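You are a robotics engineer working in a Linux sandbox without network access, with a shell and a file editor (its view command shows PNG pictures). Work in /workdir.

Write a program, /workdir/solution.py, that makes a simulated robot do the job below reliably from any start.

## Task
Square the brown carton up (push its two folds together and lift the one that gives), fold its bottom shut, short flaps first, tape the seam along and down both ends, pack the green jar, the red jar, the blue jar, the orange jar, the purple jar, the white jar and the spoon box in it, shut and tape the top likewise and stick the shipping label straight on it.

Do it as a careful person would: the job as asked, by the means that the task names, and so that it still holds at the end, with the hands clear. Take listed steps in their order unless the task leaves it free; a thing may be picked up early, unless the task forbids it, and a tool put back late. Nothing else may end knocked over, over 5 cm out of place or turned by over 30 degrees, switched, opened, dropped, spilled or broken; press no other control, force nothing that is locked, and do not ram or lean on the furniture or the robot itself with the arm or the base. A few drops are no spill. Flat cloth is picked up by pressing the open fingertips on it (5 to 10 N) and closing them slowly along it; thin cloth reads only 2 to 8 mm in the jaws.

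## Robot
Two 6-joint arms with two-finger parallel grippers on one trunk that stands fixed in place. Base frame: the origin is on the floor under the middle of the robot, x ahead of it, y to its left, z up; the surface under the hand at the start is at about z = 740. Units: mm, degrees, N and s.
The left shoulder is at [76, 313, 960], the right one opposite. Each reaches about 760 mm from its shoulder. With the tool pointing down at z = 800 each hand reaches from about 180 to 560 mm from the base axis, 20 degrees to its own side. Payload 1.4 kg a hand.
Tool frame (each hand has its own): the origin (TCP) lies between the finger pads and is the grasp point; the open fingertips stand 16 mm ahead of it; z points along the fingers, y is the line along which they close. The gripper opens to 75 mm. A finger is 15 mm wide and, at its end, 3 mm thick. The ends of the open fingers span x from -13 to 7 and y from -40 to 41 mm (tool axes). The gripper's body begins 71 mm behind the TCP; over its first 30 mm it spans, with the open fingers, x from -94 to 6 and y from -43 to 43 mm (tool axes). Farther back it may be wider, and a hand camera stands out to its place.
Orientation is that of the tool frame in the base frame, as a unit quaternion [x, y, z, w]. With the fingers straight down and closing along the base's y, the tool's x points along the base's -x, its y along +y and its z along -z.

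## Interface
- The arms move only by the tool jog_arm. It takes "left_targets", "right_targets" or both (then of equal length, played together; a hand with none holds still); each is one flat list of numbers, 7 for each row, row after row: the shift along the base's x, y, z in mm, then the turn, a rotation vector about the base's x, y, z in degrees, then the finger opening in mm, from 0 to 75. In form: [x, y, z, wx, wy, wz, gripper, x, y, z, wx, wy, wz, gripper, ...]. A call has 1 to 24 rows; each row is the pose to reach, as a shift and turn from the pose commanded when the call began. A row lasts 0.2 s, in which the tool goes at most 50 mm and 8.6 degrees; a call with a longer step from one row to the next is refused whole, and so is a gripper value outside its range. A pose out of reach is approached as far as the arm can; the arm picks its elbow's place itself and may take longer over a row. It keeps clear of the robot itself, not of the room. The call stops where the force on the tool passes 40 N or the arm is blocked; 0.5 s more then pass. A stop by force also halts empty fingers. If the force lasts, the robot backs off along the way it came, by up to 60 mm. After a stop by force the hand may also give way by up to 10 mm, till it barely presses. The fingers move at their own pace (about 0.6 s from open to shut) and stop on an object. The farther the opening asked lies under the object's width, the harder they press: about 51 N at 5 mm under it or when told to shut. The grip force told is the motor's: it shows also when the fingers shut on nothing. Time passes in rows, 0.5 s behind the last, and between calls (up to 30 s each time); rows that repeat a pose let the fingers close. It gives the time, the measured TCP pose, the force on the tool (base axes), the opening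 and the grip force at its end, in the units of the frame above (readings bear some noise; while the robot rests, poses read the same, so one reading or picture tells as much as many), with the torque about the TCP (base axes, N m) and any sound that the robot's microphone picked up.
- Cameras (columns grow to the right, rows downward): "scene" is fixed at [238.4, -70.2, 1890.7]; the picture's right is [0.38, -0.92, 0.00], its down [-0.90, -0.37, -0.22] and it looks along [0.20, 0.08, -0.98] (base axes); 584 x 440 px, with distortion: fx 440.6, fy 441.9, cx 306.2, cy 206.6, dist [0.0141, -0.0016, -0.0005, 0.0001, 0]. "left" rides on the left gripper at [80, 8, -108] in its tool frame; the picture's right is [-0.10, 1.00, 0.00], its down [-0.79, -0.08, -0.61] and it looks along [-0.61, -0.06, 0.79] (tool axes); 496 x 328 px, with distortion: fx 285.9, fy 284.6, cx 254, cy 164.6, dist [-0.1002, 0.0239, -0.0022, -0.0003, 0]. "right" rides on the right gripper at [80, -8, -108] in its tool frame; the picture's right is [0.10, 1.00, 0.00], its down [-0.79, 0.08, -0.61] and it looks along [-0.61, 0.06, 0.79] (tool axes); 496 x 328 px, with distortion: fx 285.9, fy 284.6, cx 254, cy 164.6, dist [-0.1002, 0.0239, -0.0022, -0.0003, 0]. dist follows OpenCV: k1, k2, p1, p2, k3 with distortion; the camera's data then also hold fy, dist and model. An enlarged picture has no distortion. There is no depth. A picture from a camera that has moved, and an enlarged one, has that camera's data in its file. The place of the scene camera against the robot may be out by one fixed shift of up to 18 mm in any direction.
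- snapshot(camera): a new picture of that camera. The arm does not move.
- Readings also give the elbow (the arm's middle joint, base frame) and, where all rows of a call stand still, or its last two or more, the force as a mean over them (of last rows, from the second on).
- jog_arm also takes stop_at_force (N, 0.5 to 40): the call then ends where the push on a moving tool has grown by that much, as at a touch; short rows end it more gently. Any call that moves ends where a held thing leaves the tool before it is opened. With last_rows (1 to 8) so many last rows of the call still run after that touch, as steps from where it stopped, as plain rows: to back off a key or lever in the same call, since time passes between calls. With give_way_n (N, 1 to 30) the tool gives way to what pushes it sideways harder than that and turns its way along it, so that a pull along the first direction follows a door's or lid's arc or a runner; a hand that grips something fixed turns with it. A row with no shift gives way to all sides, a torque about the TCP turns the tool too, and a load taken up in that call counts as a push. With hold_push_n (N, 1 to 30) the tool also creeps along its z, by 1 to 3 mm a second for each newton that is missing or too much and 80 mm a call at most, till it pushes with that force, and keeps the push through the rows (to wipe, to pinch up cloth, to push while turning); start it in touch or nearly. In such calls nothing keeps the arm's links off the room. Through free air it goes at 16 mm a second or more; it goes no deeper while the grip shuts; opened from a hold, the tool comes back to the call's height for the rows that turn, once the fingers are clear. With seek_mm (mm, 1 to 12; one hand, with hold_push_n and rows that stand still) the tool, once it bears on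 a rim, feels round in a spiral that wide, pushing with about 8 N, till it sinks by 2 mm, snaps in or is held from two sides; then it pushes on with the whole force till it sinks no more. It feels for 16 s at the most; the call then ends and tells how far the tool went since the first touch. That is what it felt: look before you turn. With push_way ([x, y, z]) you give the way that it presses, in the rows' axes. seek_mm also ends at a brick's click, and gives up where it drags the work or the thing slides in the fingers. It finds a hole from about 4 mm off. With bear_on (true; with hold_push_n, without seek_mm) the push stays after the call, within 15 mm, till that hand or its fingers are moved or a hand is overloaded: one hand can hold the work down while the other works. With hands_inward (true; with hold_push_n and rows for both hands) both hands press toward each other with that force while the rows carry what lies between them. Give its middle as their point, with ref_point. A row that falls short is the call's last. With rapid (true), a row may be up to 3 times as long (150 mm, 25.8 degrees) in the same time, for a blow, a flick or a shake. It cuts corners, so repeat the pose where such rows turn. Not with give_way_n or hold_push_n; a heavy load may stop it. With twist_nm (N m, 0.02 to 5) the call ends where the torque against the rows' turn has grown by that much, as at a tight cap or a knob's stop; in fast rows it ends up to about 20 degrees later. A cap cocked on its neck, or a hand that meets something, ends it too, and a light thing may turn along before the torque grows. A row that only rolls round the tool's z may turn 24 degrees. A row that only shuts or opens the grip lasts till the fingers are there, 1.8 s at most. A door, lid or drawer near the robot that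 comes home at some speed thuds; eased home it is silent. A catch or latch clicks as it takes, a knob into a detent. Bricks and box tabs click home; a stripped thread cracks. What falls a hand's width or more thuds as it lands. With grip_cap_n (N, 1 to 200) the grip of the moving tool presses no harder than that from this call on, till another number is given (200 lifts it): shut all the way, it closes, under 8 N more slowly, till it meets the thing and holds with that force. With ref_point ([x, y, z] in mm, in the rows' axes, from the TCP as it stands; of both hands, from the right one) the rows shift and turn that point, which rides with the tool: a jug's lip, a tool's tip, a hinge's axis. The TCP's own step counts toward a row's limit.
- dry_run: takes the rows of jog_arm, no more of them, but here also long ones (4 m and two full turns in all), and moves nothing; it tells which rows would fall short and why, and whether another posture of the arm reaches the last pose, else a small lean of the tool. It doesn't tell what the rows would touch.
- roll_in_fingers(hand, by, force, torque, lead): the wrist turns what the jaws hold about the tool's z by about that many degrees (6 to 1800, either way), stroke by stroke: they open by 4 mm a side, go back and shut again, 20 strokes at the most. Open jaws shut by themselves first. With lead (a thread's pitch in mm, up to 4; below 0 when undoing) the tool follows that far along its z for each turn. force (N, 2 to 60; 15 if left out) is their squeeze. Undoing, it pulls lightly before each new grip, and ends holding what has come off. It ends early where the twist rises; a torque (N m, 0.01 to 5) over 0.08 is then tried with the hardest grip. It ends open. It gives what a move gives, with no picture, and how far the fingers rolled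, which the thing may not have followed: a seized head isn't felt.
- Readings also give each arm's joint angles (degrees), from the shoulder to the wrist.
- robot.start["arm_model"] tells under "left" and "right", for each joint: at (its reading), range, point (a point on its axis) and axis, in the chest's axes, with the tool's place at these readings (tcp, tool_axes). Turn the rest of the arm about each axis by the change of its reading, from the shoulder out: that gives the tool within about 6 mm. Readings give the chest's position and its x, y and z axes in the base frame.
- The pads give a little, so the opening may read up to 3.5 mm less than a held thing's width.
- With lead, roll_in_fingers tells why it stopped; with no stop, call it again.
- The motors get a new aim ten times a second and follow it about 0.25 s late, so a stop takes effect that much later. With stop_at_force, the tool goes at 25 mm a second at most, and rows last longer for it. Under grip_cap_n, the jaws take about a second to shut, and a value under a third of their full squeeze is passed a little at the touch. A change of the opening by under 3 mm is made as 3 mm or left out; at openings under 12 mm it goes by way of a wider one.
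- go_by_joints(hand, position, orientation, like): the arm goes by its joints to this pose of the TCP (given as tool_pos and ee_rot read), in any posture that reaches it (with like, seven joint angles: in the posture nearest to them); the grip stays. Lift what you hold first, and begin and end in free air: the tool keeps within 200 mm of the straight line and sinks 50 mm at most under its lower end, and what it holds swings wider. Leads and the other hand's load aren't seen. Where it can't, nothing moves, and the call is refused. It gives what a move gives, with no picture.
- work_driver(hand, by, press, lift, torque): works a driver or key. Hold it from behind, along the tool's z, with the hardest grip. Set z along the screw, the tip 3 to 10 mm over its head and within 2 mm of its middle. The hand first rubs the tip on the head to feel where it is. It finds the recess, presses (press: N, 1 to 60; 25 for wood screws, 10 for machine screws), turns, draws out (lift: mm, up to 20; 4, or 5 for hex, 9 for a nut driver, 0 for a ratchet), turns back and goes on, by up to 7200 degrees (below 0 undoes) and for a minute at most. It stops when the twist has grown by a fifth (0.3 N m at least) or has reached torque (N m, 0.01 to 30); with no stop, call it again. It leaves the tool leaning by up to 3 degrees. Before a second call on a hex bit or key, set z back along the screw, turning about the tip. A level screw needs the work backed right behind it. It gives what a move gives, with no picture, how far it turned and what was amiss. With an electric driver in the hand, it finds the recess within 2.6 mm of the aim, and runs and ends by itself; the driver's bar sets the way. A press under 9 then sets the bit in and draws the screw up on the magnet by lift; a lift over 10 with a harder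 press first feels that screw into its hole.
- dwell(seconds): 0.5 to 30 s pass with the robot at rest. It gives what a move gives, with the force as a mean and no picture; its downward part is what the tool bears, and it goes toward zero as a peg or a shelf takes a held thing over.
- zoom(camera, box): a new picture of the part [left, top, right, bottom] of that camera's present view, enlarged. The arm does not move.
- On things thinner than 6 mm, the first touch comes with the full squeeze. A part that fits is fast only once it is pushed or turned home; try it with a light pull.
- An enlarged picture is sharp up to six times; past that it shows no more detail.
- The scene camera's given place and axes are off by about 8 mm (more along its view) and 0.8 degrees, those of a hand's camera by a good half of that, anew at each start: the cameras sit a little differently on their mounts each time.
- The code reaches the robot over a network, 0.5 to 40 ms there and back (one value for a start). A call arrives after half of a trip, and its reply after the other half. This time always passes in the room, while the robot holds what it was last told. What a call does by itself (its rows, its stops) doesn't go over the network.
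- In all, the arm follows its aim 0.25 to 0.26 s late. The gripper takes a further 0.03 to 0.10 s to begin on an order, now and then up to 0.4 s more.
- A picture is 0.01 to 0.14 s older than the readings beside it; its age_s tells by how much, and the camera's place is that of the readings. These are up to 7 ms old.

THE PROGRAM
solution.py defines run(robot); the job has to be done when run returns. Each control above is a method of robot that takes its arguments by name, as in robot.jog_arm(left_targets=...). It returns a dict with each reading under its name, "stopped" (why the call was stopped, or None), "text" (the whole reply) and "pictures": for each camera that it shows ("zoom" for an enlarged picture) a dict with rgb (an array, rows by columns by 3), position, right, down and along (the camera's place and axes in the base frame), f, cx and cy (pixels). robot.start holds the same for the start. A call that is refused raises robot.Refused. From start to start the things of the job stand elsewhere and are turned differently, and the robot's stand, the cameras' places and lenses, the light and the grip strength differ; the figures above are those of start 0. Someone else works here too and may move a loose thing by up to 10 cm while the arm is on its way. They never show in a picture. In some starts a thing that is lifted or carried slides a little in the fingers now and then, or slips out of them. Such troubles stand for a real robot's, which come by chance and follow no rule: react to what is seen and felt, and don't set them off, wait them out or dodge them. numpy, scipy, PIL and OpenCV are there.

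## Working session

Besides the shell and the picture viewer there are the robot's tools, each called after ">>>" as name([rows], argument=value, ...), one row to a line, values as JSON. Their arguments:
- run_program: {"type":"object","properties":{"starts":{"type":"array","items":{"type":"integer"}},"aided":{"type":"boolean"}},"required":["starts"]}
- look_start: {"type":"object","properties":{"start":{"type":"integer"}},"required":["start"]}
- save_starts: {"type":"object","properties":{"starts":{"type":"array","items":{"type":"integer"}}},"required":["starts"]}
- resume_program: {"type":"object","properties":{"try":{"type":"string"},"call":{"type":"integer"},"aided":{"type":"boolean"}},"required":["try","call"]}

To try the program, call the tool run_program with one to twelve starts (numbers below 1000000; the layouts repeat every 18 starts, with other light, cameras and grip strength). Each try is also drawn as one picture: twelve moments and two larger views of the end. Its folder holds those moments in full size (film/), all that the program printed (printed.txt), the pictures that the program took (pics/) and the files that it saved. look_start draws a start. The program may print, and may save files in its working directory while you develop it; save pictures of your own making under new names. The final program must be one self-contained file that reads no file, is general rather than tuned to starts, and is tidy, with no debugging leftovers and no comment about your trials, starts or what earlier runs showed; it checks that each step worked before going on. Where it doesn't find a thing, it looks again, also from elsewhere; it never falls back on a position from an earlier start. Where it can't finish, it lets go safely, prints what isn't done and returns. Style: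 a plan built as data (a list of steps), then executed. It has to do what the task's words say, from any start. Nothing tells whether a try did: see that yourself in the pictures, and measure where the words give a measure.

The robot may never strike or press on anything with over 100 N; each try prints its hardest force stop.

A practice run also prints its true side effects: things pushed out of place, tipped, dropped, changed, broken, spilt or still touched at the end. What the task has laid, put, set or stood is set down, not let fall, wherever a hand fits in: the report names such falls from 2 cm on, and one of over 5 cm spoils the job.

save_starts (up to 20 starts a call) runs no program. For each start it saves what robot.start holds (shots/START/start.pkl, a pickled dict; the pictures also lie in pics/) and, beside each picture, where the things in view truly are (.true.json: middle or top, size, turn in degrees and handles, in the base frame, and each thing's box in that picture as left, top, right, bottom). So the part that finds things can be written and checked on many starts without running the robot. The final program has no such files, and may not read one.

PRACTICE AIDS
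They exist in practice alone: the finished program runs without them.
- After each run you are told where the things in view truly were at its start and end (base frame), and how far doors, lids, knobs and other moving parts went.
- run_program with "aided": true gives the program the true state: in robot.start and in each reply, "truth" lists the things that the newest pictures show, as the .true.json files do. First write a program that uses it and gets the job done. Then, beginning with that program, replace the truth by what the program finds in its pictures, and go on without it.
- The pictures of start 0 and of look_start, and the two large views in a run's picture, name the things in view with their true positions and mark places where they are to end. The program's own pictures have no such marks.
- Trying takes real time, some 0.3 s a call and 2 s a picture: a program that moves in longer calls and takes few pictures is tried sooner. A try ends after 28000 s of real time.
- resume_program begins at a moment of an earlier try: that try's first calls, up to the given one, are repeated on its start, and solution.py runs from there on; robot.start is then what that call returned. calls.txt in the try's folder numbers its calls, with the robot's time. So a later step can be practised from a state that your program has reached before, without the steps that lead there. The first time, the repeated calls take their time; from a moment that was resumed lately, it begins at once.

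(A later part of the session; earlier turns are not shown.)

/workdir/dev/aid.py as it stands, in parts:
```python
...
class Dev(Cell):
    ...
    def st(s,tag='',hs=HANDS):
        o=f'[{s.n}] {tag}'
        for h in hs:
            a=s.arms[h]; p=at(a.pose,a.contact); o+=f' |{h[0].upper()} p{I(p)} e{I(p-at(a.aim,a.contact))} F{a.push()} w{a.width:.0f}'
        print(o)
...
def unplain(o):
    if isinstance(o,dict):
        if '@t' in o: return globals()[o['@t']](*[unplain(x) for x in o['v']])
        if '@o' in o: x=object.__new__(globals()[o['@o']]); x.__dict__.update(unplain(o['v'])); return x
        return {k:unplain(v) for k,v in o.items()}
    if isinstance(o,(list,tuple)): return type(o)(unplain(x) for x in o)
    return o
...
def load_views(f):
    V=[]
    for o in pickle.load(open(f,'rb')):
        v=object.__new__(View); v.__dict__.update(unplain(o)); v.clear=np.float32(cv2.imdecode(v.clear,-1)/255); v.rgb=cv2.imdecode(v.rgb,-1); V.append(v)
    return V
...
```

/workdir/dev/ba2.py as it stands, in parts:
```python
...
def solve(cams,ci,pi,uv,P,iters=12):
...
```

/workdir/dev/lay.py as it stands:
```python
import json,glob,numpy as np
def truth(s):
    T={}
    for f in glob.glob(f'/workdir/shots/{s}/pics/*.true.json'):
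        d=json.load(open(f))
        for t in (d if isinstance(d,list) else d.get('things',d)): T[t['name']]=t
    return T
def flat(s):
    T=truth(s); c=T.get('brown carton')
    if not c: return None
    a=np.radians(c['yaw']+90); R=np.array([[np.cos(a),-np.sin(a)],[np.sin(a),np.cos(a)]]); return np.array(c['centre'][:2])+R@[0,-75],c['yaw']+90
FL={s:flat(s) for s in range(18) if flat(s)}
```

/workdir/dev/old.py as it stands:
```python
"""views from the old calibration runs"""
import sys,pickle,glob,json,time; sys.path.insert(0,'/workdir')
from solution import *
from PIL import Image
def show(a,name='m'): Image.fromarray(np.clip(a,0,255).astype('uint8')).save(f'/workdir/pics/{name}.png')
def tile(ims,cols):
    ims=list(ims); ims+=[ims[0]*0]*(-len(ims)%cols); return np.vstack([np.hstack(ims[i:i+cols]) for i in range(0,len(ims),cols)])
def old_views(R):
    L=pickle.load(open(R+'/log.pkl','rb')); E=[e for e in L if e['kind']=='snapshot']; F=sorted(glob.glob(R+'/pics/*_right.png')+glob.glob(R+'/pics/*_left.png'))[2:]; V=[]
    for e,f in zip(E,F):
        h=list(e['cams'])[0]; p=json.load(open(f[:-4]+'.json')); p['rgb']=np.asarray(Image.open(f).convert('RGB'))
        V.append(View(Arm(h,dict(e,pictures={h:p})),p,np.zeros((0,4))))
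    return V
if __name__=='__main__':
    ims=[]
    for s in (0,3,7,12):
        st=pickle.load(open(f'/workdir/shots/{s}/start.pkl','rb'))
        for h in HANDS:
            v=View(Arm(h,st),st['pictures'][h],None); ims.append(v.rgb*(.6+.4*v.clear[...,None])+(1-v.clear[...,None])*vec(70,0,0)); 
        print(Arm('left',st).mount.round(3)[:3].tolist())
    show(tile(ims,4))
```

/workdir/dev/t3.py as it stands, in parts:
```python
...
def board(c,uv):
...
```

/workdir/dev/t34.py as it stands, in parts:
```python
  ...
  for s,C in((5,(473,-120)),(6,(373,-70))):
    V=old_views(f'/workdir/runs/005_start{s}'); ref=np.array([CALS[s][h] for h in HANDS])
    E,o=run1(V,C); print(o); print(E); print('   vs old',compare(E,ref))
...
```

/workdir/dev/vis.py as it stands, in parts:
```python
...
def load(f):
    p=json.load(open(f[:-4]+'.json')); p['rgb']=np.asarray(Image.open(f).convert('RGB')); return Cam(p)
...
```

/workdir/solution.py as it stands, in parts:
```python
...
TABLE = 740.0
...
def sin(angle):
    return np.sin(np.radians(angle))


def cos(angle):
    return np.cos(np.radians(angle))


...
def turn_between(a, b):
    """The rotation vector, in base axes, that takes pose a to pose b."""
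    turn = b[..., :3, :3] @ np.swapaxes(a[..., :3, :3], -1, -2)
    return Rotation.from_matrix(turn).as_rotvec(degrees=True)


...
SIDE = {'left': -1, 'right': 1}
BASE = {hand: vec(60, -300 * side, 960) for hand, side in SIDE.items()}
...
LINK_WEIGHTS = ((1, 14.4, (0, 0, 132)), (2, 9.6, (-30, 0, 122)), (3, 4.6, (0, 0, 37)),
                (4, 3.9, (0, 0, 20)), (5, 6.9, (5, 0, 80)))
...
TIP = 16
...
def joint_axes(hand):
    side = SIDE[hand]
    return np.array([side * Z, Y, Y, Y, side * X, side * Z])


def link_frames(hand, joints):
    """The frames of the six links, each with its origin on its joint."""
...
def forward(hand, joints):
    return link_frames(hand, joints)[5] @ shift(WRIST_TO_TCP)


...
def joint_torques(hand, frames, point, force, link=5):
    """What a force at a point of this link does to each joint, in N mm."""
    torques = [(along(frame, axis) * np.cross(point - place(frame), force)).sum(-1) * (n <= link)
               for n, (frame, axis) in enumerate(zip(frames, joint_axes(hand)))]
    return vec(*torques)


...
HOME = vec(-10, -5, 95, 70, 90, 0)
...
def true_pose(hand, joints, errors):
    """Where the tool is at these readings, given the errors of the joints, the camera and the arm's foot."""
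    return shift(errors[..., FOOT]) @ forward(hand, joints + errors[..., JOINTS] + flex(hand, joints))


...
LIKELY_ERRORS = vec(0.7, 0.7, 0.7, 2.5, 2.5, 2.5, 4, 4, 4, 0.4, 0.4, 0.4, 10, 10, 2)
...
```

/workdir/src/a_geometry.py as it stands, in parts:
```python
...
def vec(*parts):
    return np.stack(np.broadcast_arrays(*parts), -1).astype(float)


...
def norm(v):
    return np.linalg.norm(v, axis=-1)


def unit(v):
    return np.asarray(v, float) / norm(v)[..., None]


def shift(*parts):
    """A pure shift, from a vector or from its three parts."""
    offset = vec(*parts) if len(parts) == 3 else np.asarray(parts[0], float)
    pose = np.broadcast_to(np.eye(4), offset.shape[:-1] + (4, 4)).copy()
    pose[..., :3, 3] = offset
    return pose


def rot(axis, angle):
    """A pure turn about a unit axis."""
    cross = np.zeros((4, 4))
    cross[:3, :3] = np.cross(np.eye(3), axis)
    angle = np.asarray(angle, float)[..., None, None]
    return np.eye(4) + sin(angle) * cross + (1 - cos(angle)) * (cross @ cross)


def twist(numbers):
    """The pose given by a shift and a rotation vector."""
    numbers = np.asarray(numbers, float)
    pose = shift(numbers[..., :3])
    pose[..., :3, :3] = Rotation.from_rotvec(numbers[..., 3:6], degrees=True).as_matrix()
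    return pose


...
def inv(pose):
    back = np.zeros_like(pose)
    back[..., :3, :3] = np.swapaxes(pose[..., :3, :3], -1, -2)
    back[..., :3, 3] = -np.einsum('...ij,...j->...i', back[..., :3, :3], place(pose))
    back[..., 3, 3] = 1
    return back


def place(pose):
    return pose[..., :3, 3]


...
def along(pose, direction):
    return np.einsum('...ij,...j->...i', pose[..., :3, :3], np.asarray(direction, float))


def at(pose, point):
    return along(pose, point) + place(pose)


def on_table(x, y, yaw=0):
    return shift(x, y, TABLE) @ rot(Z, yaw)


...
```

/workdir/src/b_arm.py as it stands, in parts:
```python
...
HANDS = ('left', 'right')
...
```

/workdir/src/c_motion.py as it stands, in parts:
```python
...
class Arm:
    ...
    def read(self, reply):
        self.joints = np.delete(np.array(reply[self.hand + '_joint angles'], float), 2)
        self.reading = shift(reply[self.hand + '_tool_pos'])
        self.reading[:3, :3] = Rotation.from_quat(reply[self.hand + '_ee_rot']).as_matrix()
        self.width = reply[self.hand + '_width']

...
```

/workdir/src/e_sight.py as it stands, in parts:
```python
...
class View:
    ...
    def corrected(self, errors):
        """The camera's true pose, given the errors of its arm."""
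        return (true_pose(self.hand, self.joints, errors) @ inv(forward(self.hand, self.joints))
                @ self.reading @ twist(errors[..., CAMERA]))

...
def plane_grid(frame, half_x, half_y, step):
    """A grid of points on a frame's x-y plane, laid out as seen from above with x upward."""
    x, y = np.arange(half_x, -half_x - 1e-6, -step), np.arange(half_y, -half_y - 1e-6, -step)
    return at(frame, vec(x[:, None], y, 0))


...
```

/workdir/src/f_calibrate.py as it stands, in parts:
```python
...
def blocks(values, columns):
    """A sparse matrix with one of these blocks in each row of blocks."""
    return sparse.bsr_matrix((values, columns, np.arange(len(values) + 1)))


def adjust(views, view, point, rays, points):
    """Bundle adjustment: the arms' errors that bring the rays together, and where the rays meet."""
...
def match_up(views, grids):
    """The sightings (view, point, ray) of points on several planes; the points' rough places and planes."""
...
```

View /workdir/pics/m.png

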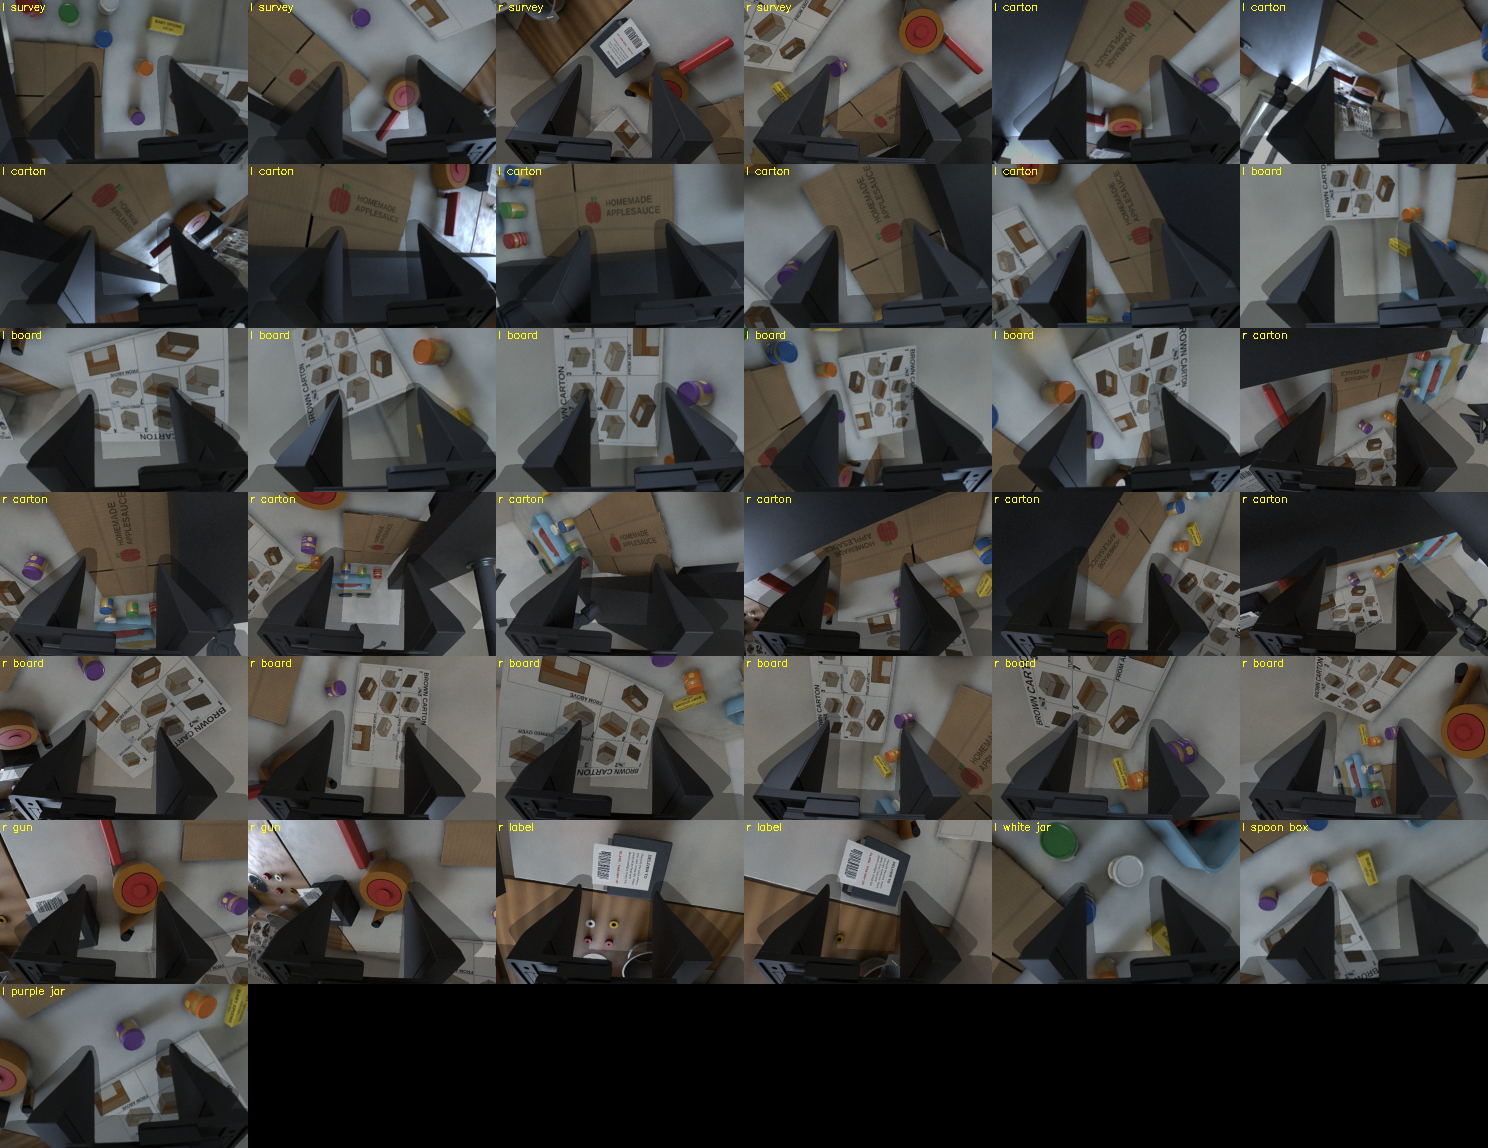

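```bash
cd /workdir; cat > dev/t37.py <<'E'
"""reduce calibration runs to Gaussian likelihoods over camera poses"""
from old import *
import lay,solution as S
def reduce(V,flat,board,touch,name):
    view,point,rays,points,pl=match_up(V,[plane_grid(flat@shift(0,0,12.5),150,220,.8),plane_grid(board@shift(150,0,0),200,300,.8)])
    pickle.dump((view,point,rays,points,pl),open(f'/tmp/match_{name}.pkl','wb'))
    E,points,miss,wob=adjust(V,view,point,rays,points)
    cameras=np.array([v.corrected(E[HANDS.index(v.hand)])@twist(w) for v,w in zip(V,wob)])
    ways, lines = along(cameras[view], rays), points[point] - place(cameras)[view]
    misses = unit(lines) - ways
    weights = 286 / 0.4 / np.hypot(1, 286 * norm(misses) / .5)[:, None, None]
    by_shift = (np.eye(3) - ways[:, :, None] * ways[:, None]) / norm(lines)[:, None, None]
    by_camera = blocks(weights * np.concatenate([-by_shift, np.cross(np.eye(3), ways[:, None])], 2), view)
    by_point, errors = blocks(weights * by_shift, point), (weights[:, 0] * misses).ravel()
    spread = blocks(np.linalg.inv((by_point.T @ by_point).data + 1e-6 * np.eye(3)), np.arange(len(points)))
    link = by_camera.T @ by_point
    H = (by_camera.T @ by_camera - link @ spread @ link.T).toarray(); g = by_camera.T @ errors - link @ (spread @ (by_point.T @ errors))
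    loc=at(inv(flat),points); on=(pl==0)&(abs(loc[:,0])<60)&(abs(loc[:,1]+75)<90)&(np.bincount(point)>=5)
    on&=abs(points[:,2]-np.median(points[on,2]))<1.5
    dz=-(spread@link.T).toarray()[2::3][on].mean(0)
    A=np.c_[np.ones(on.sum()),loc[on,0],loc[on,1]+75]; fit=np.linalg.lstsq(A,points[on,2],rcond=None)[0]
    print(name,on.sum(),'plane',fit*[1,57.3,57.3],'wob',wob.std(0)*[1,1,1,10,10,10]); print(E)
    return dict(name=name,H=H,g=g,cams=cameras[:len(g)//6],z=points[on,2].mean(),dz=dz,E=E,touch=touch,views=[(v.hand,v.joints,v.reading) for v in V][:len(g)//6])
D=[]
import os
for f in sorted(glob.glob('/workdir/runs/05[789]*/views.pkl')):
    s=int(f.split('start')[1].split('/')[0]); V=[v for v in load_views(f) if v.tag in('survey','carton','board')]; st=unplain(pickle.load(open(f.replace('views','state_seen'),'rb')))
    c=st['truth']['brown carton']; flat=on_table(*c['centre'][:2],c['yaw']+90)@shift(0,-75,0)
    D.append(reduce(V,flat,shift(place(flat))@shift(265,0,0)@rot(Y,-57),st['touch'],s))
for s in (5,6):
    c,y=lay.FL[s]; flat=on_table(*c,y); D.append(reduce(old_views(f'/workdir/runs/005_start{s}'),flat,shift(place(flat))@shift(265,0,0)@rot(Y,-57),[],f'o{s}'))
pickle.dump(D,open('/tmp/red.pkl','wb'))
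E
cd dev; time python3 t37.py
```

```text
0 174 plane [749.1  -1.   -0. ] wob [0.2 0.3 0.3 0.8 0.6 0.6]
[[-0.1  0.2 -0.4  0.9 -0.7  2.9 -0.2  0.2 -0.2  0.1  0.2  0.   2.3  1.4 -2.1]
 [ 0.   0.2 -0.2 -0.3  0.5  0.9  0.4  0.5  6.7 -0.  -0.4 -0.3 -2.3 -1.4  2.1]]
11 265 plane [746.7  -1.1   0.3] wob [0.2 0.3 0.4 0.7 0.7 0.7]
[[-0.4  0.3  0.5  2.8 -3.   1.7 -3.  -0.4 -6.4 -0.4 -0.3 -0.2  8.6  3.3 -0.9]
 [ 0.1  0.3 -0.1 -0.4  0.8  1.9  2.2 -1.8 -5.6  0.1  0.1  0.  -8.6 -3.3  0.9]]
14 173 plane [747.4  -0.8  -0.2] wob [0.3 0.4 0.3 1.1 1.  1.1]
[[ 0.3 -0.   0.2  1.9  1.1 -2.5 -2.9 -3.   3.4  0.1 -0.1  0.   9.9 -0.8 -2.5]
 [ 0.8  0.5 -0.7 -2.3  1.9 -1.1  1.5  4.1 11.5 -0.2 -0.2 -0.3 -9.9  0.8  2.5]]
3 230 plane [748.2  -1.1  -0.4] wob [0.3 0.2 0.3 0.6 1.2 0.9]
[[-0.1  0.8 -1.  -3.6 -0.8 -0.8 -4.1  1.2  8.9 -0.2  0.2  0.3 -6.5  1.9 -1.6]
 [-0.4  0.3  0.5 -1.7 -0.6  4.7  5.7 -2.5  1.4 -0.3  0.   0.   6.5 -1.9  1.6]]
o5 378 plane [749.6  -0.6  -0.1] wob [0.4 0.4 0.5 0.9 0.9 1. ]
[[-0.4 -0.3  0.7 -0.   0.4 -0.4  1.6  4.7  3.4 -0.1 -0.3 -0.2  6.7  1.5 -0.4]
 [-0.1 -0.  -0.5 -3.1 -2.2 -1.9  1.4 -3.5  0.8  0.1  0.2  0.1 -6.7 -1.5  0.4]]
o6 460 plane [751.9  -0.7  -0. ] wob [0.4 0.3 0.5 0.7 0.8 1.3]
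[[ 0.4 -0.2  0.2  1.2  0.4 -3.4  1.1 -0.8  6.9 -0.5 -0.1  0.   0.3 -3.  -0.5]
 [ 0.4 -0.2  0.5  1.2  2.   0.5  1.7  3.8  6.  -0.1 -0.3 -0.3 -0.3  3.   0.5]]
real	1m20.956s
user	1m33.093s
sys	0m8.773s
```

```bash
cd /workdir; cat > dev/t38.py <<'E'
from old import *
import solution as S
from scipy.optimize import minimize
from scipy.linalg import cho_factor,cho_solve
D=pickle.load(open('/tmp/red.pkl','rb'))
def grav(hand,j):
    fr=link_frames(hand,j); return sum(joint_torques(hand,fr,at(fr[l],m),-w*Z,l) for l,w,m in LINK_WEIGHTS)/1000
def feats(hand,j,prev,reading,E):
    """columns: effect on (position of point `reading`, rotation rad) per unit"""
    fr=link_frames(hand,j+E[:6]); T=true_pose(hand,j,E)@inv(forward(hand,j))@reading; p=place(T); ax=[along(f,a) for f,a in zip(fr,joint_axes(hand))]
    rotc=lambda a,o:np.radians(np.r_[np.cross(a,p-o),a]); J=[rotc(a,place(f)) for a,f in zip(ax,fr)]; t=grav(hand,j); F={}; sd=SIDE[hand]
    sh=lambda v:np.r_[v,0,0,0]
    for k in range(6):
        F[f'off{k+1}']=J[k]; F[f'scale{k+1}']=J[k]*(j[k]-[0,20,80,50,90,0][k])/100; F[f'dir{k+1}']=J[k]*np.tanh((j[k]-prev[k])/2)
        F[f'sin{k+1}']=J[k]*sin(j[k]); F[f'cos{k+1}']=J[k]*cos(j[k]); F[f'sinn{k+1}']=J[k]*sin(2*j[k]); F[f'coss{k+1}']=J[k]*cos(2*j[k])
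        if k: F[f'flex{k+1}']=J[k]*t[k]; F[f'play{k+1}']=J[k]*np.tanh(t[k]/.1)
    for k,n in enumerate('xyz'):
        F['camp'+n]=sh(T[:3,k]); F['camr'+n]=rotc(T[:3,k],p); F['foot'+n]=sh(np.eye(3)[k]); F['tilt'+n]=rotc(np.eye(3)[k],BASE[hand])
        for l in range(5): F[f'len{l+1}{n}']=sh(fr[l][:3,k])
    M=sum(np.cross(at(fr[l],m)-BASE[hand],-w*Z) for l,w,m in LINK_WEIGHTS)/1000; F['mount']=rotc(M,BASE[hand])
    return F,T
def build(d):
    n=len(d['views']); rows=[]; r0=[]; prev={h:HOME for h in HANDS}
    for (h,j,reading),cam in zip(d['views'],d['cams']):
        E=d['E'][HANDS.index(h)]; F,T=feats(h,j,prev[h],reading,E); prev[h]=j; T=T@twist(E[6:12])
        base=np.r_[place(T-cam),np.radians(turn_between(cam,T))]-sum(F[k]*e for k,e in zip(BASEK,E)); rows.append((h,F)); r0.append(base)
    tr=[]
    for h in HANDS:
        t=[x for x in d['touch'] if x[0]==h and -x[2][2]>3.5]
        if t:
            _,j,f,reading=t[0]; E=d['E'][HANDS.index(h)]; F,T=feats(h,j,j,reading@shift(-4.5,0,TIP),E); F={k:v[2]*(k[:3]!='cam') for k,v in F.items()}
            tr.append((h,F,T[2,3]-TABLE-sum(F[k]*e for k,e in zip(BASEK,E))))
    # whiten likelihood
    w,U=np.linalg.eigh(d['H']); keep=w>w.max()*1e-11; L=(U[:,keep]*np.sqrt(w[keep])).T; y=-(U[:,keep].T@d['g'])/np.sqrt(w[keep])
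    L=np.vstack([L,d['dz']/.3]); y=np.r_[y,(752.5-d['z'])/.3]; y=y-L@np.concatenate(r0)
    cols={}
    for k in rows[0][1]:
        for h in HANDS:
            cols[k,h]=np.r_[L@np.concatenate([F[k]*(hh==h) for hh,F in rows]),[F[k]*(hh==h)/.5 for hh,F,_ in tr]]
    for h in HANDS: cols['touch',h]=np.r_[np.zeros(len(L)),[(hh==h)/.5 for hh,_,_ in tr]]; cols['plane',h]=np.r_[np.zeros(len(L)-1),.5/.3,np.zeros(len(tr))]
    y=np.r_[y,[-z/.5 for _,_,z in tr]]; Lp=np.vstack([L,np.zeros((len(tr),L.shape[1]))])
    from scipy.linalg import block_diag
    W={}
    A=block_diag(*[np.eye(6)[:,:3]]*n); W['wp']=Lp@A; A=block_diag(*[np.radians(np.eye(6)[:,3:])]*n); W['wr']=Lp@A
    for k in range(6): W[f'wj{k+1}']=Lp@block_diag(*[F[f'off{k+1}'][:,None] for _,F in rows])
    return dict(y=y,cols=cols,W={k:v@v.T for k,v in W.items()})
BASEK=[f'off{k}' for k in range(1,7)]+[a+b for a in('camp','camr','foot') for b in 'xyz']
B=[build(d) for d in D]
def evid(per,wob,shared,show=False):
    """per: name->sigma per arm and start; shared: list of (name, parity)"""
    tot=0; AA=np.zeros((len(shared),)*2); Ab=np.zeros(len(shared)); out=[]
    for b in B:
        C=np.eye(len(b['y']))+sum(b['W'][k]*s*s for k,s in wob.items()); P=np.array([b['cols'][k,h]*s for k,s in per.items() for h in HANDS]).T; C=C+P@P.T
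        c=cho_factor(C); Sx=np.array([b['cols'][k,'left']+p*b['cols'][k,'right'] for k,p in shared]).reshape(-1,len(C)).T
        iy=cho_solve(c,b['y']); tot+=b['y']@iy+2*np.log(np.diag(c[0])).sum(); AA+=Sx.T@cho_solve(c,Sx); Ab+=Sx.T@iy; out.append((c,P,Sx,b['y']))
    m=np.linalg.solve(AA+1e-9*np.eye(len(AA)),Ab); tot-=Ab@m
    if show:
        print('shared',[(k,p,round(x,3),round(e,3)) for (k,p),x,e in zip(shared,m.tolist(),np.sqrt(np.diag(np.linalg.inv(AA+1e-9*np.eye(len(AA))))).tolist())])
        if show>1:
          print(list(per))
          for c,P,Sx,y in out: print(((P.T@cho_solve(c,y-Sx@m)).reshape(-1,2).T*list(per.values())).round(2))
    return tot/2
if __name__=='__main__':
  per=dict(zip(BASEK,LIKELY_ERRORS)); wob=dict(wp=.6,wr=.12); shared=[]
  names=sorted({k for k,_ in B[0]['cols']}); cur=evid(per,wob,shared); print(cur)
  def size(k): return {'fle':.03 if k[-1] in '23' else .2,'len':1.5,'mou':.03}.get(k[:3],.25)
  for it in range(12):
    c=[(evid(per,wob,shared+[(k,p)])+4,'s',(k,p)) for k in names for p in(1,-1) if (k,p) not in shared]
    c+=[(evid({**per,k:size(k)},wob,shared)+2,'p',k) for k in names if k not in per]
    c+=[(evid(per,{**wob,k:.06},shared)+1,'w',k) for k in B[0]['W'] if k not in wob]
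    c.sort(key=lambda x:x[0]); print([(round(cur-a,1),t,k) for a,t,k in c[:4]],flush=True); a,t,k=c[0]
    if a>cur: break
    if t=='s': shared.append(k)
    elif t=='p': per[k]=size(k)
    else: wob[k]=.06
    cur=evid(per,wob,shared)
    for dct in(wob,per):
        for k in dct:
            for f in(.65,1.5):
                dct[k]*=f; e=evid(per,wob,shared)
                if e<cur-.3: cur=e; break
                dct[k]/=f
  print(cur,{k:round(float(v),3) for k,v in {**per,**wob}.items()}); np.set_printoptions(precision=2,linewidth=250); evid(per,wob,shared,2)
E
cd dev; time OMP_NUM_THREADS=1 OPENBLAS_NUM_THREADS=1 python3 t38.py
```

```text
5687.9127619772935
[(np.float64(1616.1), 's', ('footy', 1)), (np.float64(884.7), 's', ('footx', 1)), (np.float64(58.9), 'p', 'tilty'), (np.float64(18.8), 's', ('tilty', 1))]
[(np.float64(73.7), 'p', 'tilty'), (np.float64(27.7), 's', ('off1', -1)), (np.float64(27.7), 's', ('tiltz', 1)), (np.float64(27.5), 'p', 'cos5')]
[(np.float64(37.2), 's', ('off1', -1)), (np.float64(37.2), 's', ('tiltz', 1)), (np.float64(21.3), 'w', 'wj1'), (np.float64(18.7), 's', ('cos2', 1))]
[(np.float64(25.2), 'w', 'wj1'), (np.float64(18.7), 's', ('cos2', 1)), (np.float64(17.4), 'p', 'cos2'), (np.float64(17.2), 's', ('play2', 1))]
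[(np.float64(46.1), 'p', 'play2'), (np.float64(39.3), 's', ('play2', 1)), (np.float64(36.4), 'p', 'cos2'), (np.float64(30.7), 's', ('cos2', 1))]
[(np.float64(12.7), 'p', 'len1y'), (np.float64(12.7), 'p', 'len2y'), (np.float64(12.7), 'p', 'len3y'), (np.float64(12.7), 'p', 'len4y')]
[(np.float64(13.0), 's', ('dir6', 1)), (np.float64(12.5), 's', ('flex5', 1)), (np.float64(11.4), 's', ('cos5', 1)), (np.float64(11.2), 's', ('scale5', 1))]
[(np.float64(17.5), 's', ('footx', 1)), (np.float64(11.8), 's', ('flex5', 1)), (np.float64(11.0), 's', ('cos5', 1)), (np.float64(10.8), 's', ('scale5', 1))]
[(np.float64(15.7), 's', ('flex5', 1)), (np.float64(14.6), 's', ('cos5', 1)), (np.float64(14.4), 's', ('scale5', 1)), (np.float64(13.6), 's', ('sinn5', 1))]
[(np.float64(9.1), 's', ('dir2', 1)), (np.float64(6.2), 'p', 'len5y'), (np.float64(4.2), 's', ('cos2', 1)), (np.float64(3.6), 'p', 'cos2')]
[(np.float64(6.5), 's', ('flex3', 1)), (np.float64(4.9), 's', ('tiltx', 1)), (np.float64(4.3), 'p', 'sin3'), (np.float64(3.0), 'p', 'flex3')]
[(np.float64(3.2), 'p', 'len5z'), (np.float64(2.4), 's', ('tiltx', 1)), (np.float64(2.1), 's', ('touch', -1)), (np.float64(2.0), 'p', 'len5y')]
3194.671630677739 {'off1': 11.661, 'off2': 0.288, 'off3': 0.455, 'off4': 1.625, 'off5': 1.625, 'off6': 2.5, 'campx': 2.6, 'campy': 2.6, 'campz': 6.0, 'camrx': 0.26, 'camry': 0.169, 'camrz': 0.4, 'footx': 1297.463, 'footy': 2.746, 'footz': 1.854, 'tilty': 0.844, 'play2': 0.163, 'len1y': 0.975, 'len5z': 1.5, 'wp': 0.38, 'wr': 0.051, 'wj1': 0.09}
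shared [('footy', 1, 21248.927, 659.923), ('off1', -1, 5.317, 3.476), ('dir6', 1, -0.046, 0.007), ('footx', 1, -1824.905, 540.026), ('flex5', 1, 0.184, 0.04), ('dir2', 1, -0.029, 0.005), ('flex3', 1, -0.049, 0.01)]
['off1', 'off2', 'off3', 'off4', 'off5', 'off6', 'campx', 'campy', 'campz', 'camrx', 'camry', 'camrz', 'footx', 'footy', 'footz', 'tilty', 'play2', 'len1y', 'len5z']
[[ -7.23   0.05   0.05   0.74  -0.68   3.     0.25  -1.67   1.13   0.14   0.06   0.18 876.76   1.25  -0.49  -0.35   0.02   1.16  -2.08]
 [  7.17   0.45   0.09  -0.32   0.51   1.3   -0.46   0.01   7.13  -0.03  -0.15  -0.63 892.11  -1.28   2.04  -0.78   0.01   0.13  -0.3 ]]
[[ -2.36   0.4    0.77   2.77  -3.04   1.45  -3.36  -1.56  -5.89  -0.41  -0.12  -0.35 311.65   3.13   0.4   -0.82   0.04   0.98  -0.85]
 [  1.99  -0.01   0.24  -0.46   0.85   1.84   2.6   -1.27  -7.48   0.03   0.06   0.07 259.72  -3.14   1.76  -0.42  -0.    -0.03   1.73]]
[[  -8.38    0.39    0.46    1.81    0.94   -2.55   -3.32   -3.72    4.      0.09   -0.08   -0.02 1065.82   -0.85   -0.88   -1.05    0.12    0.04   -1.53]
 [   9.28   -0.19   -0.49   -2.08    1.72   -1.06    1.14    3.36   11.34   -0.2    -0.08   -0.39 1081.59    0.78    2.09   -0.26    0.27   -0.12   -0.73]]
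[[   -2.38     0.19    -0.66    -3.39    -0.91    -0.69    -3.69     0.55     9.02    -0.12     0.02     0.42 -1616.12     1.85    -1.57    -0.82     0.24    -0.39    -1.59]
 [    1.71     0.24     0.7     -1.6     -0.7      4.75     5.74    -2.49     1.17    -0.29     0.04     0.05 -1636.79    -1.91     2.35    -1.32     0.22     0.17    -0.49]]
[[    0.81     0.16     0.7      0.05     0.18    -0.35     0.18     4.89     2.26    -0.02    -0.09    -0.39 -3543.69     2.34    -0.23    -1.06     0.05    -0.15    -0.92]
 [   -1.21    -0.14    -0.38    -3.04    -2.12    -2.13     2.29    -3.28    -1.29     0.09     0.08     0.29 -3625.17    -2.36     1.35    -0.18    -0.04     0.45     0.55]]
[[  19.62   -0.07    0.04    1.47    0.51   -3.54   -0.24   -0.28    5.45   -0.52   -0.04    0.11 3092.83   -2.63   -0.07   -0.02   -0.02    2.03    0.31]
 [ -18.86    0.07    0.68    1.16    1.9     0.83   -1.26    4.36    4.78   -0.07   -0.11   -0.4  2838.23    2.83   -0.43   -0.65    0.02    0.46   -0.72]]
real	0m24.981s
user	0m24.908s
sys	0m0.060s
```

```bash
cd /workdir; python3 - <<'E'
p='dev/t37.py'; s=open(p).read()
s=s.replace("    dz=-(spread@link.T).toarray()[2::3][on].mean(0)\n","")
s=s.replace("    print(name,on.sum()","    dz=np.linalg.pinv(A)@-(spread@link.T).toarray()[2::3][on]\n    print(name,on.sum()").replace("z=points[on,2].mean()","z=fit").replace("; print(E)","")
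s=s.replace("""    view,point,rays,points,pl=match_up(V,[plane_grid(flat@shift(0,0,12.5),150,220,.8),plane_grid(board@shift(150,0,0),200,300,.8)])
""","""    view,point,rays,points,pl=pickle.load(open(f'/tmp/match_{name}.pkl','rb')) if os.path.exists(f'/tmp/match_{name}.pkl') else match_up(V,[plane_grid(flat@shift(0,0,12.5),150,220,.8),plane_grid(board@shift(150,0,0),200,300,.8)])
""")
open(p,'w').write(s)
p='dev/t38.py'; s=open(p).read()
s=s.replace("w,U=np.linalg.eigh(d['H']); keep=w>w.max()*1e-11; L=(U[:,keep]*np.sqrt(w[keep])).T; y=-(U[:,keep].T@d['g'])/np.sqrt(w[keep])",
"sc=np.tile([1,1,1,1/400,1/400,1/400],n); w,U=np.linalg.eigh(d['H']*sc*sc[:,None]); keep=w>.02; L=(U[:,keep]*np.sqrt(w[keep])).T/sc; y=-(U[:,keep].T@(d['g']*sc))/np.sqrt(w[keep])")
s=s.replace("L=np.vstack([L,d['dz']/.3]); y=np.r_[y,(752.5-d['z'])/.3]","sg=vec(.3,.002,.002); L=np.vstack([L,d['dz']/sg[:,None]]); y=np.r_[y,(vec(752.5,0,0)-d['z'])/sg]")
s=s.replace("np.r_[np.zeros(len(L)-1),.5/.3,np.zeros(len(tr))]","np.r_[np.zeros(len(L)-3),.5/.3,0,0,np.zeros(len(tr))]; cols['ptilt',h]=np.r_[np.zeros(len(L)-3),0,.5/57.3/.002,0,np.zeros(len(tr))]").replace("round(cur-a,1)","round(float(cur-a),1)").replace("range(12)","range(16)")
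open(p,'w').write(s)
E
cd dev; python3 t37.py >/dev/null; time OMP_NUM_THREADS=1 OPENBLAS_NUM_THREADS=1 python3 t38.py
```

```text
2685.092723837024
[(143.0, 'p', 'tilty'), (134.4, 's', ('tilty', 1)), (112.3, 's', ('ptilt', 1)), (72.9, 'p', 'ptilt')]
[(20.5, 'w', 'wj1'), (19.6, 's', ('tilty', 1)), (17.6, 'p', 'cos2'), (17.0, 'p', 'play2')]
[(50.1, 'p', 'play2'), (42.9, 's', ('play2', 1)), (41.8, 'p', 'cos2'), (34.6, 'p', 'coss2')]
[(12.5, 's', ('dir2', 1)), (12.1, 's', ('tiltx', 1)), (11.4, 's', ('dir6', 1)), (11.2, 's', ('len2z', 1))]
[(11.5, 's', ('dir6', 1)), (11.2, 's', ('tiltx', 1)), (8.9, 'p', 'len5z'), (7.4, 'p', 'tiltx')]
[(17.1, 's', ('flex3', 1)), (14.5, 's', ('tiltx', 1)), (12.4, 'p', 'tiltx'), (12.0, 's', ('flex5', 1))]
[(12.5, 'p', 'len5z'), (9.5, 's', ('tiltx', 1)), (7.1, 's', ('dir5', 1)), (6.4, 's', ('touch', -1))]
[(5.3, 's', ('dir5', 1)), (3.7, 's', ('footx', 1)), (3.2, 's', ('ptilt', 1)), (2.9, 's', ('tiltx', 1))]
[(6.2, 's', ('footx', 1)), (2.9, 's', ('tiltx', 1)), (2.9, 's', ('ptilt', 1)), (2.8, 's', ('cos2', 1))]
[(2.9, 's', ('ptilt', 1)), (2.8, 's', ('tiltx', 1)), (2.6, 's', ('cos2', 1)), (2.4, 'p', 'len1y')]
[(3.2, 'p', 'len1y'), (3.2, 'p', 'len2y'), (3.2, 'p', 'len3y'), (3.2, 'p', 'len4y')]
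[(2.2, 's', ('tilty', 1)), (1.8, 's', ('sinn2', 1)), (1.2, 's', ('cos2', 1)), (1.1, 's', ('sin2', 1))]
[(2.4, 's', ('sinn2', 1)), (1.9, 's', ('tiltx', 1)), (1.7, 's', ('cos2', 1)), (1.7, 's', ('sin2', 1))]
[(1.9, 's', ('tiltx', 1)), (-0.7, 's', ('cos2', 1)), (-0.7, 's', ('footz', -1)), (-0.7, 's', ('len1z', -1))]
[(-0.5, 's', ('cos2', 1)), (-0.7, 's', ('play2', 1)), (-1.0, 's', ('flex5', 1)), (-1.3, 's', ('sin6', -1))]
2215.7111523888125 {'off1': 0.455, 'off2': 0.288, 'off3': 0.455, 'off4': 1.625, 'off5': 1.625, 'off6': 2.5, 'campx': 2.6, 'campy': 2.6, 'campz': 6.0, 'camrx': 0.26, 'camry': 0.26, 'camrz': 0.26, 'footx': 10.0, 'footy': 2.746, 'footz': 1.3, 'tilty': 0.356, 'play2': 0.163, 'len5z': 1.5, 'len1y': 0.634, 'wp': 0.247, 'wr': 0.051, 'wj1': 0.09}
shared [('dir2', 1, -0.023, 0.004), ('dir6', 1, -0.047, 0.006), ('flex3', 1, -0.059, 0.008), ('dir5', 1, -0.033, 0.007), ('footx', 1, -5640.359, 1220.271), ('ptilt', 1, 0.18, 0.081), ('tilty', 1, -0.744, 0.123), ('sinn2', 1, -0.041, 0.011), ('tiltx', 1, 0.167, 0.04)]
['off1', 'off2', 'off3', 'off4', 'off5', 'off6', 'campx', 'campy', 'campz', 'camrx', 'camry', 'camrz', 'footx', 'footy', 'footz', 'tilty', 'play2', 'len5z', 'len1y']
[[-0.07  0.06  0.02  0.81 -0.64  2.85  0.1  -1.39  0.7   0.13  0.13  0.08  2.21  1.47 -1.24  0.18  0.02 -1.59  0.79]
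 [ 0.04  0.46  0.08 -0.35  0.52  0.92  0.29 -0.47  7.77 -0.03 -0.39 -0.33 -2.23 -1.47  0.71 -0.21  0.03 -0.93  0.15]]
[[-0.26  0.42  0.83  2.73 -3.04  1.67 -2.89 -1.41 -5.98 -0.43 -0.28 -0.15  9.41  3.22 -0.21 -0.31  0.05 -0.42  0.73]
 [-0.17  0.06  0.26 -0.51  0.85  1.89  2.29 -1.57 -7.    0.08  0.1   0.01 -9.39 -3.22 -0.28  0.08  0.02  1.14  0.16]]
[[ 0.16  0.36  0.43  1.92  0.98 -2.51 -3.06 -3.55  3.42  0.07 -0.14  0.03  9.36 -0.87 -0.75 -0.35  0.11 -0.62 -0.38]
 [ 0.67 -0.14 -0.4  -2.21  1.72 -1.3   1.16  3.01 12.22 -0.17 -0.2  -0.23 -9.31  0.87  1.98  0.47  0.28 -1.58  0.19]]
[[-0.2   0.25 -0.6  -3.43 -0.85 -0.92 -3.59  0.58  9.47 -0.14  0.11  0.23 -5.68  1.93 -0.81 -0.09  0.25 -1.74 -0.82]
 [-0.52  0.32  0.64 -1.58 -0.73  4.78  5.37 -2.97  1.38 -0.29  0.1   0.02  5.7  -1.93  1.55 -0.5   0.23 -0.83 -0.16]]
[[-0.27  0.19  0.68  0.07  0.22 -0.16  1.36  4.75  1.77 -0.06 -0.26 -0.25  7.44  2.44  0.5  -0.29  0.06 -0.86 -0.37]
 [-0.1  -0.08 -0.38 -3.06 -2.12 -1.89  1.65 -3.41 -1.53  0.08  0.21  0.1  -7.48 -2.43  1.02  0.58 -0.03  0.48  0.13]]
[[ 0.44 -0.09  0.12  1.43  0.42 -3.54  0.98 -0.85  4.94 -0.54 -0.03  0.02  0.33 -2.07 -0.79  0.4  -0.03  0.31  0.55]
 [ 0.27  0.15  0.55  1.21  2.09  0.5   1.67  3.6   4.13 -0.1  -0.26 -0.26 -0.36  2.07 -1.16  0.04  0.05 -0.65  0.89]]
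real	0m27.461s
user	0m27.382s
sys	0m0.072s
```

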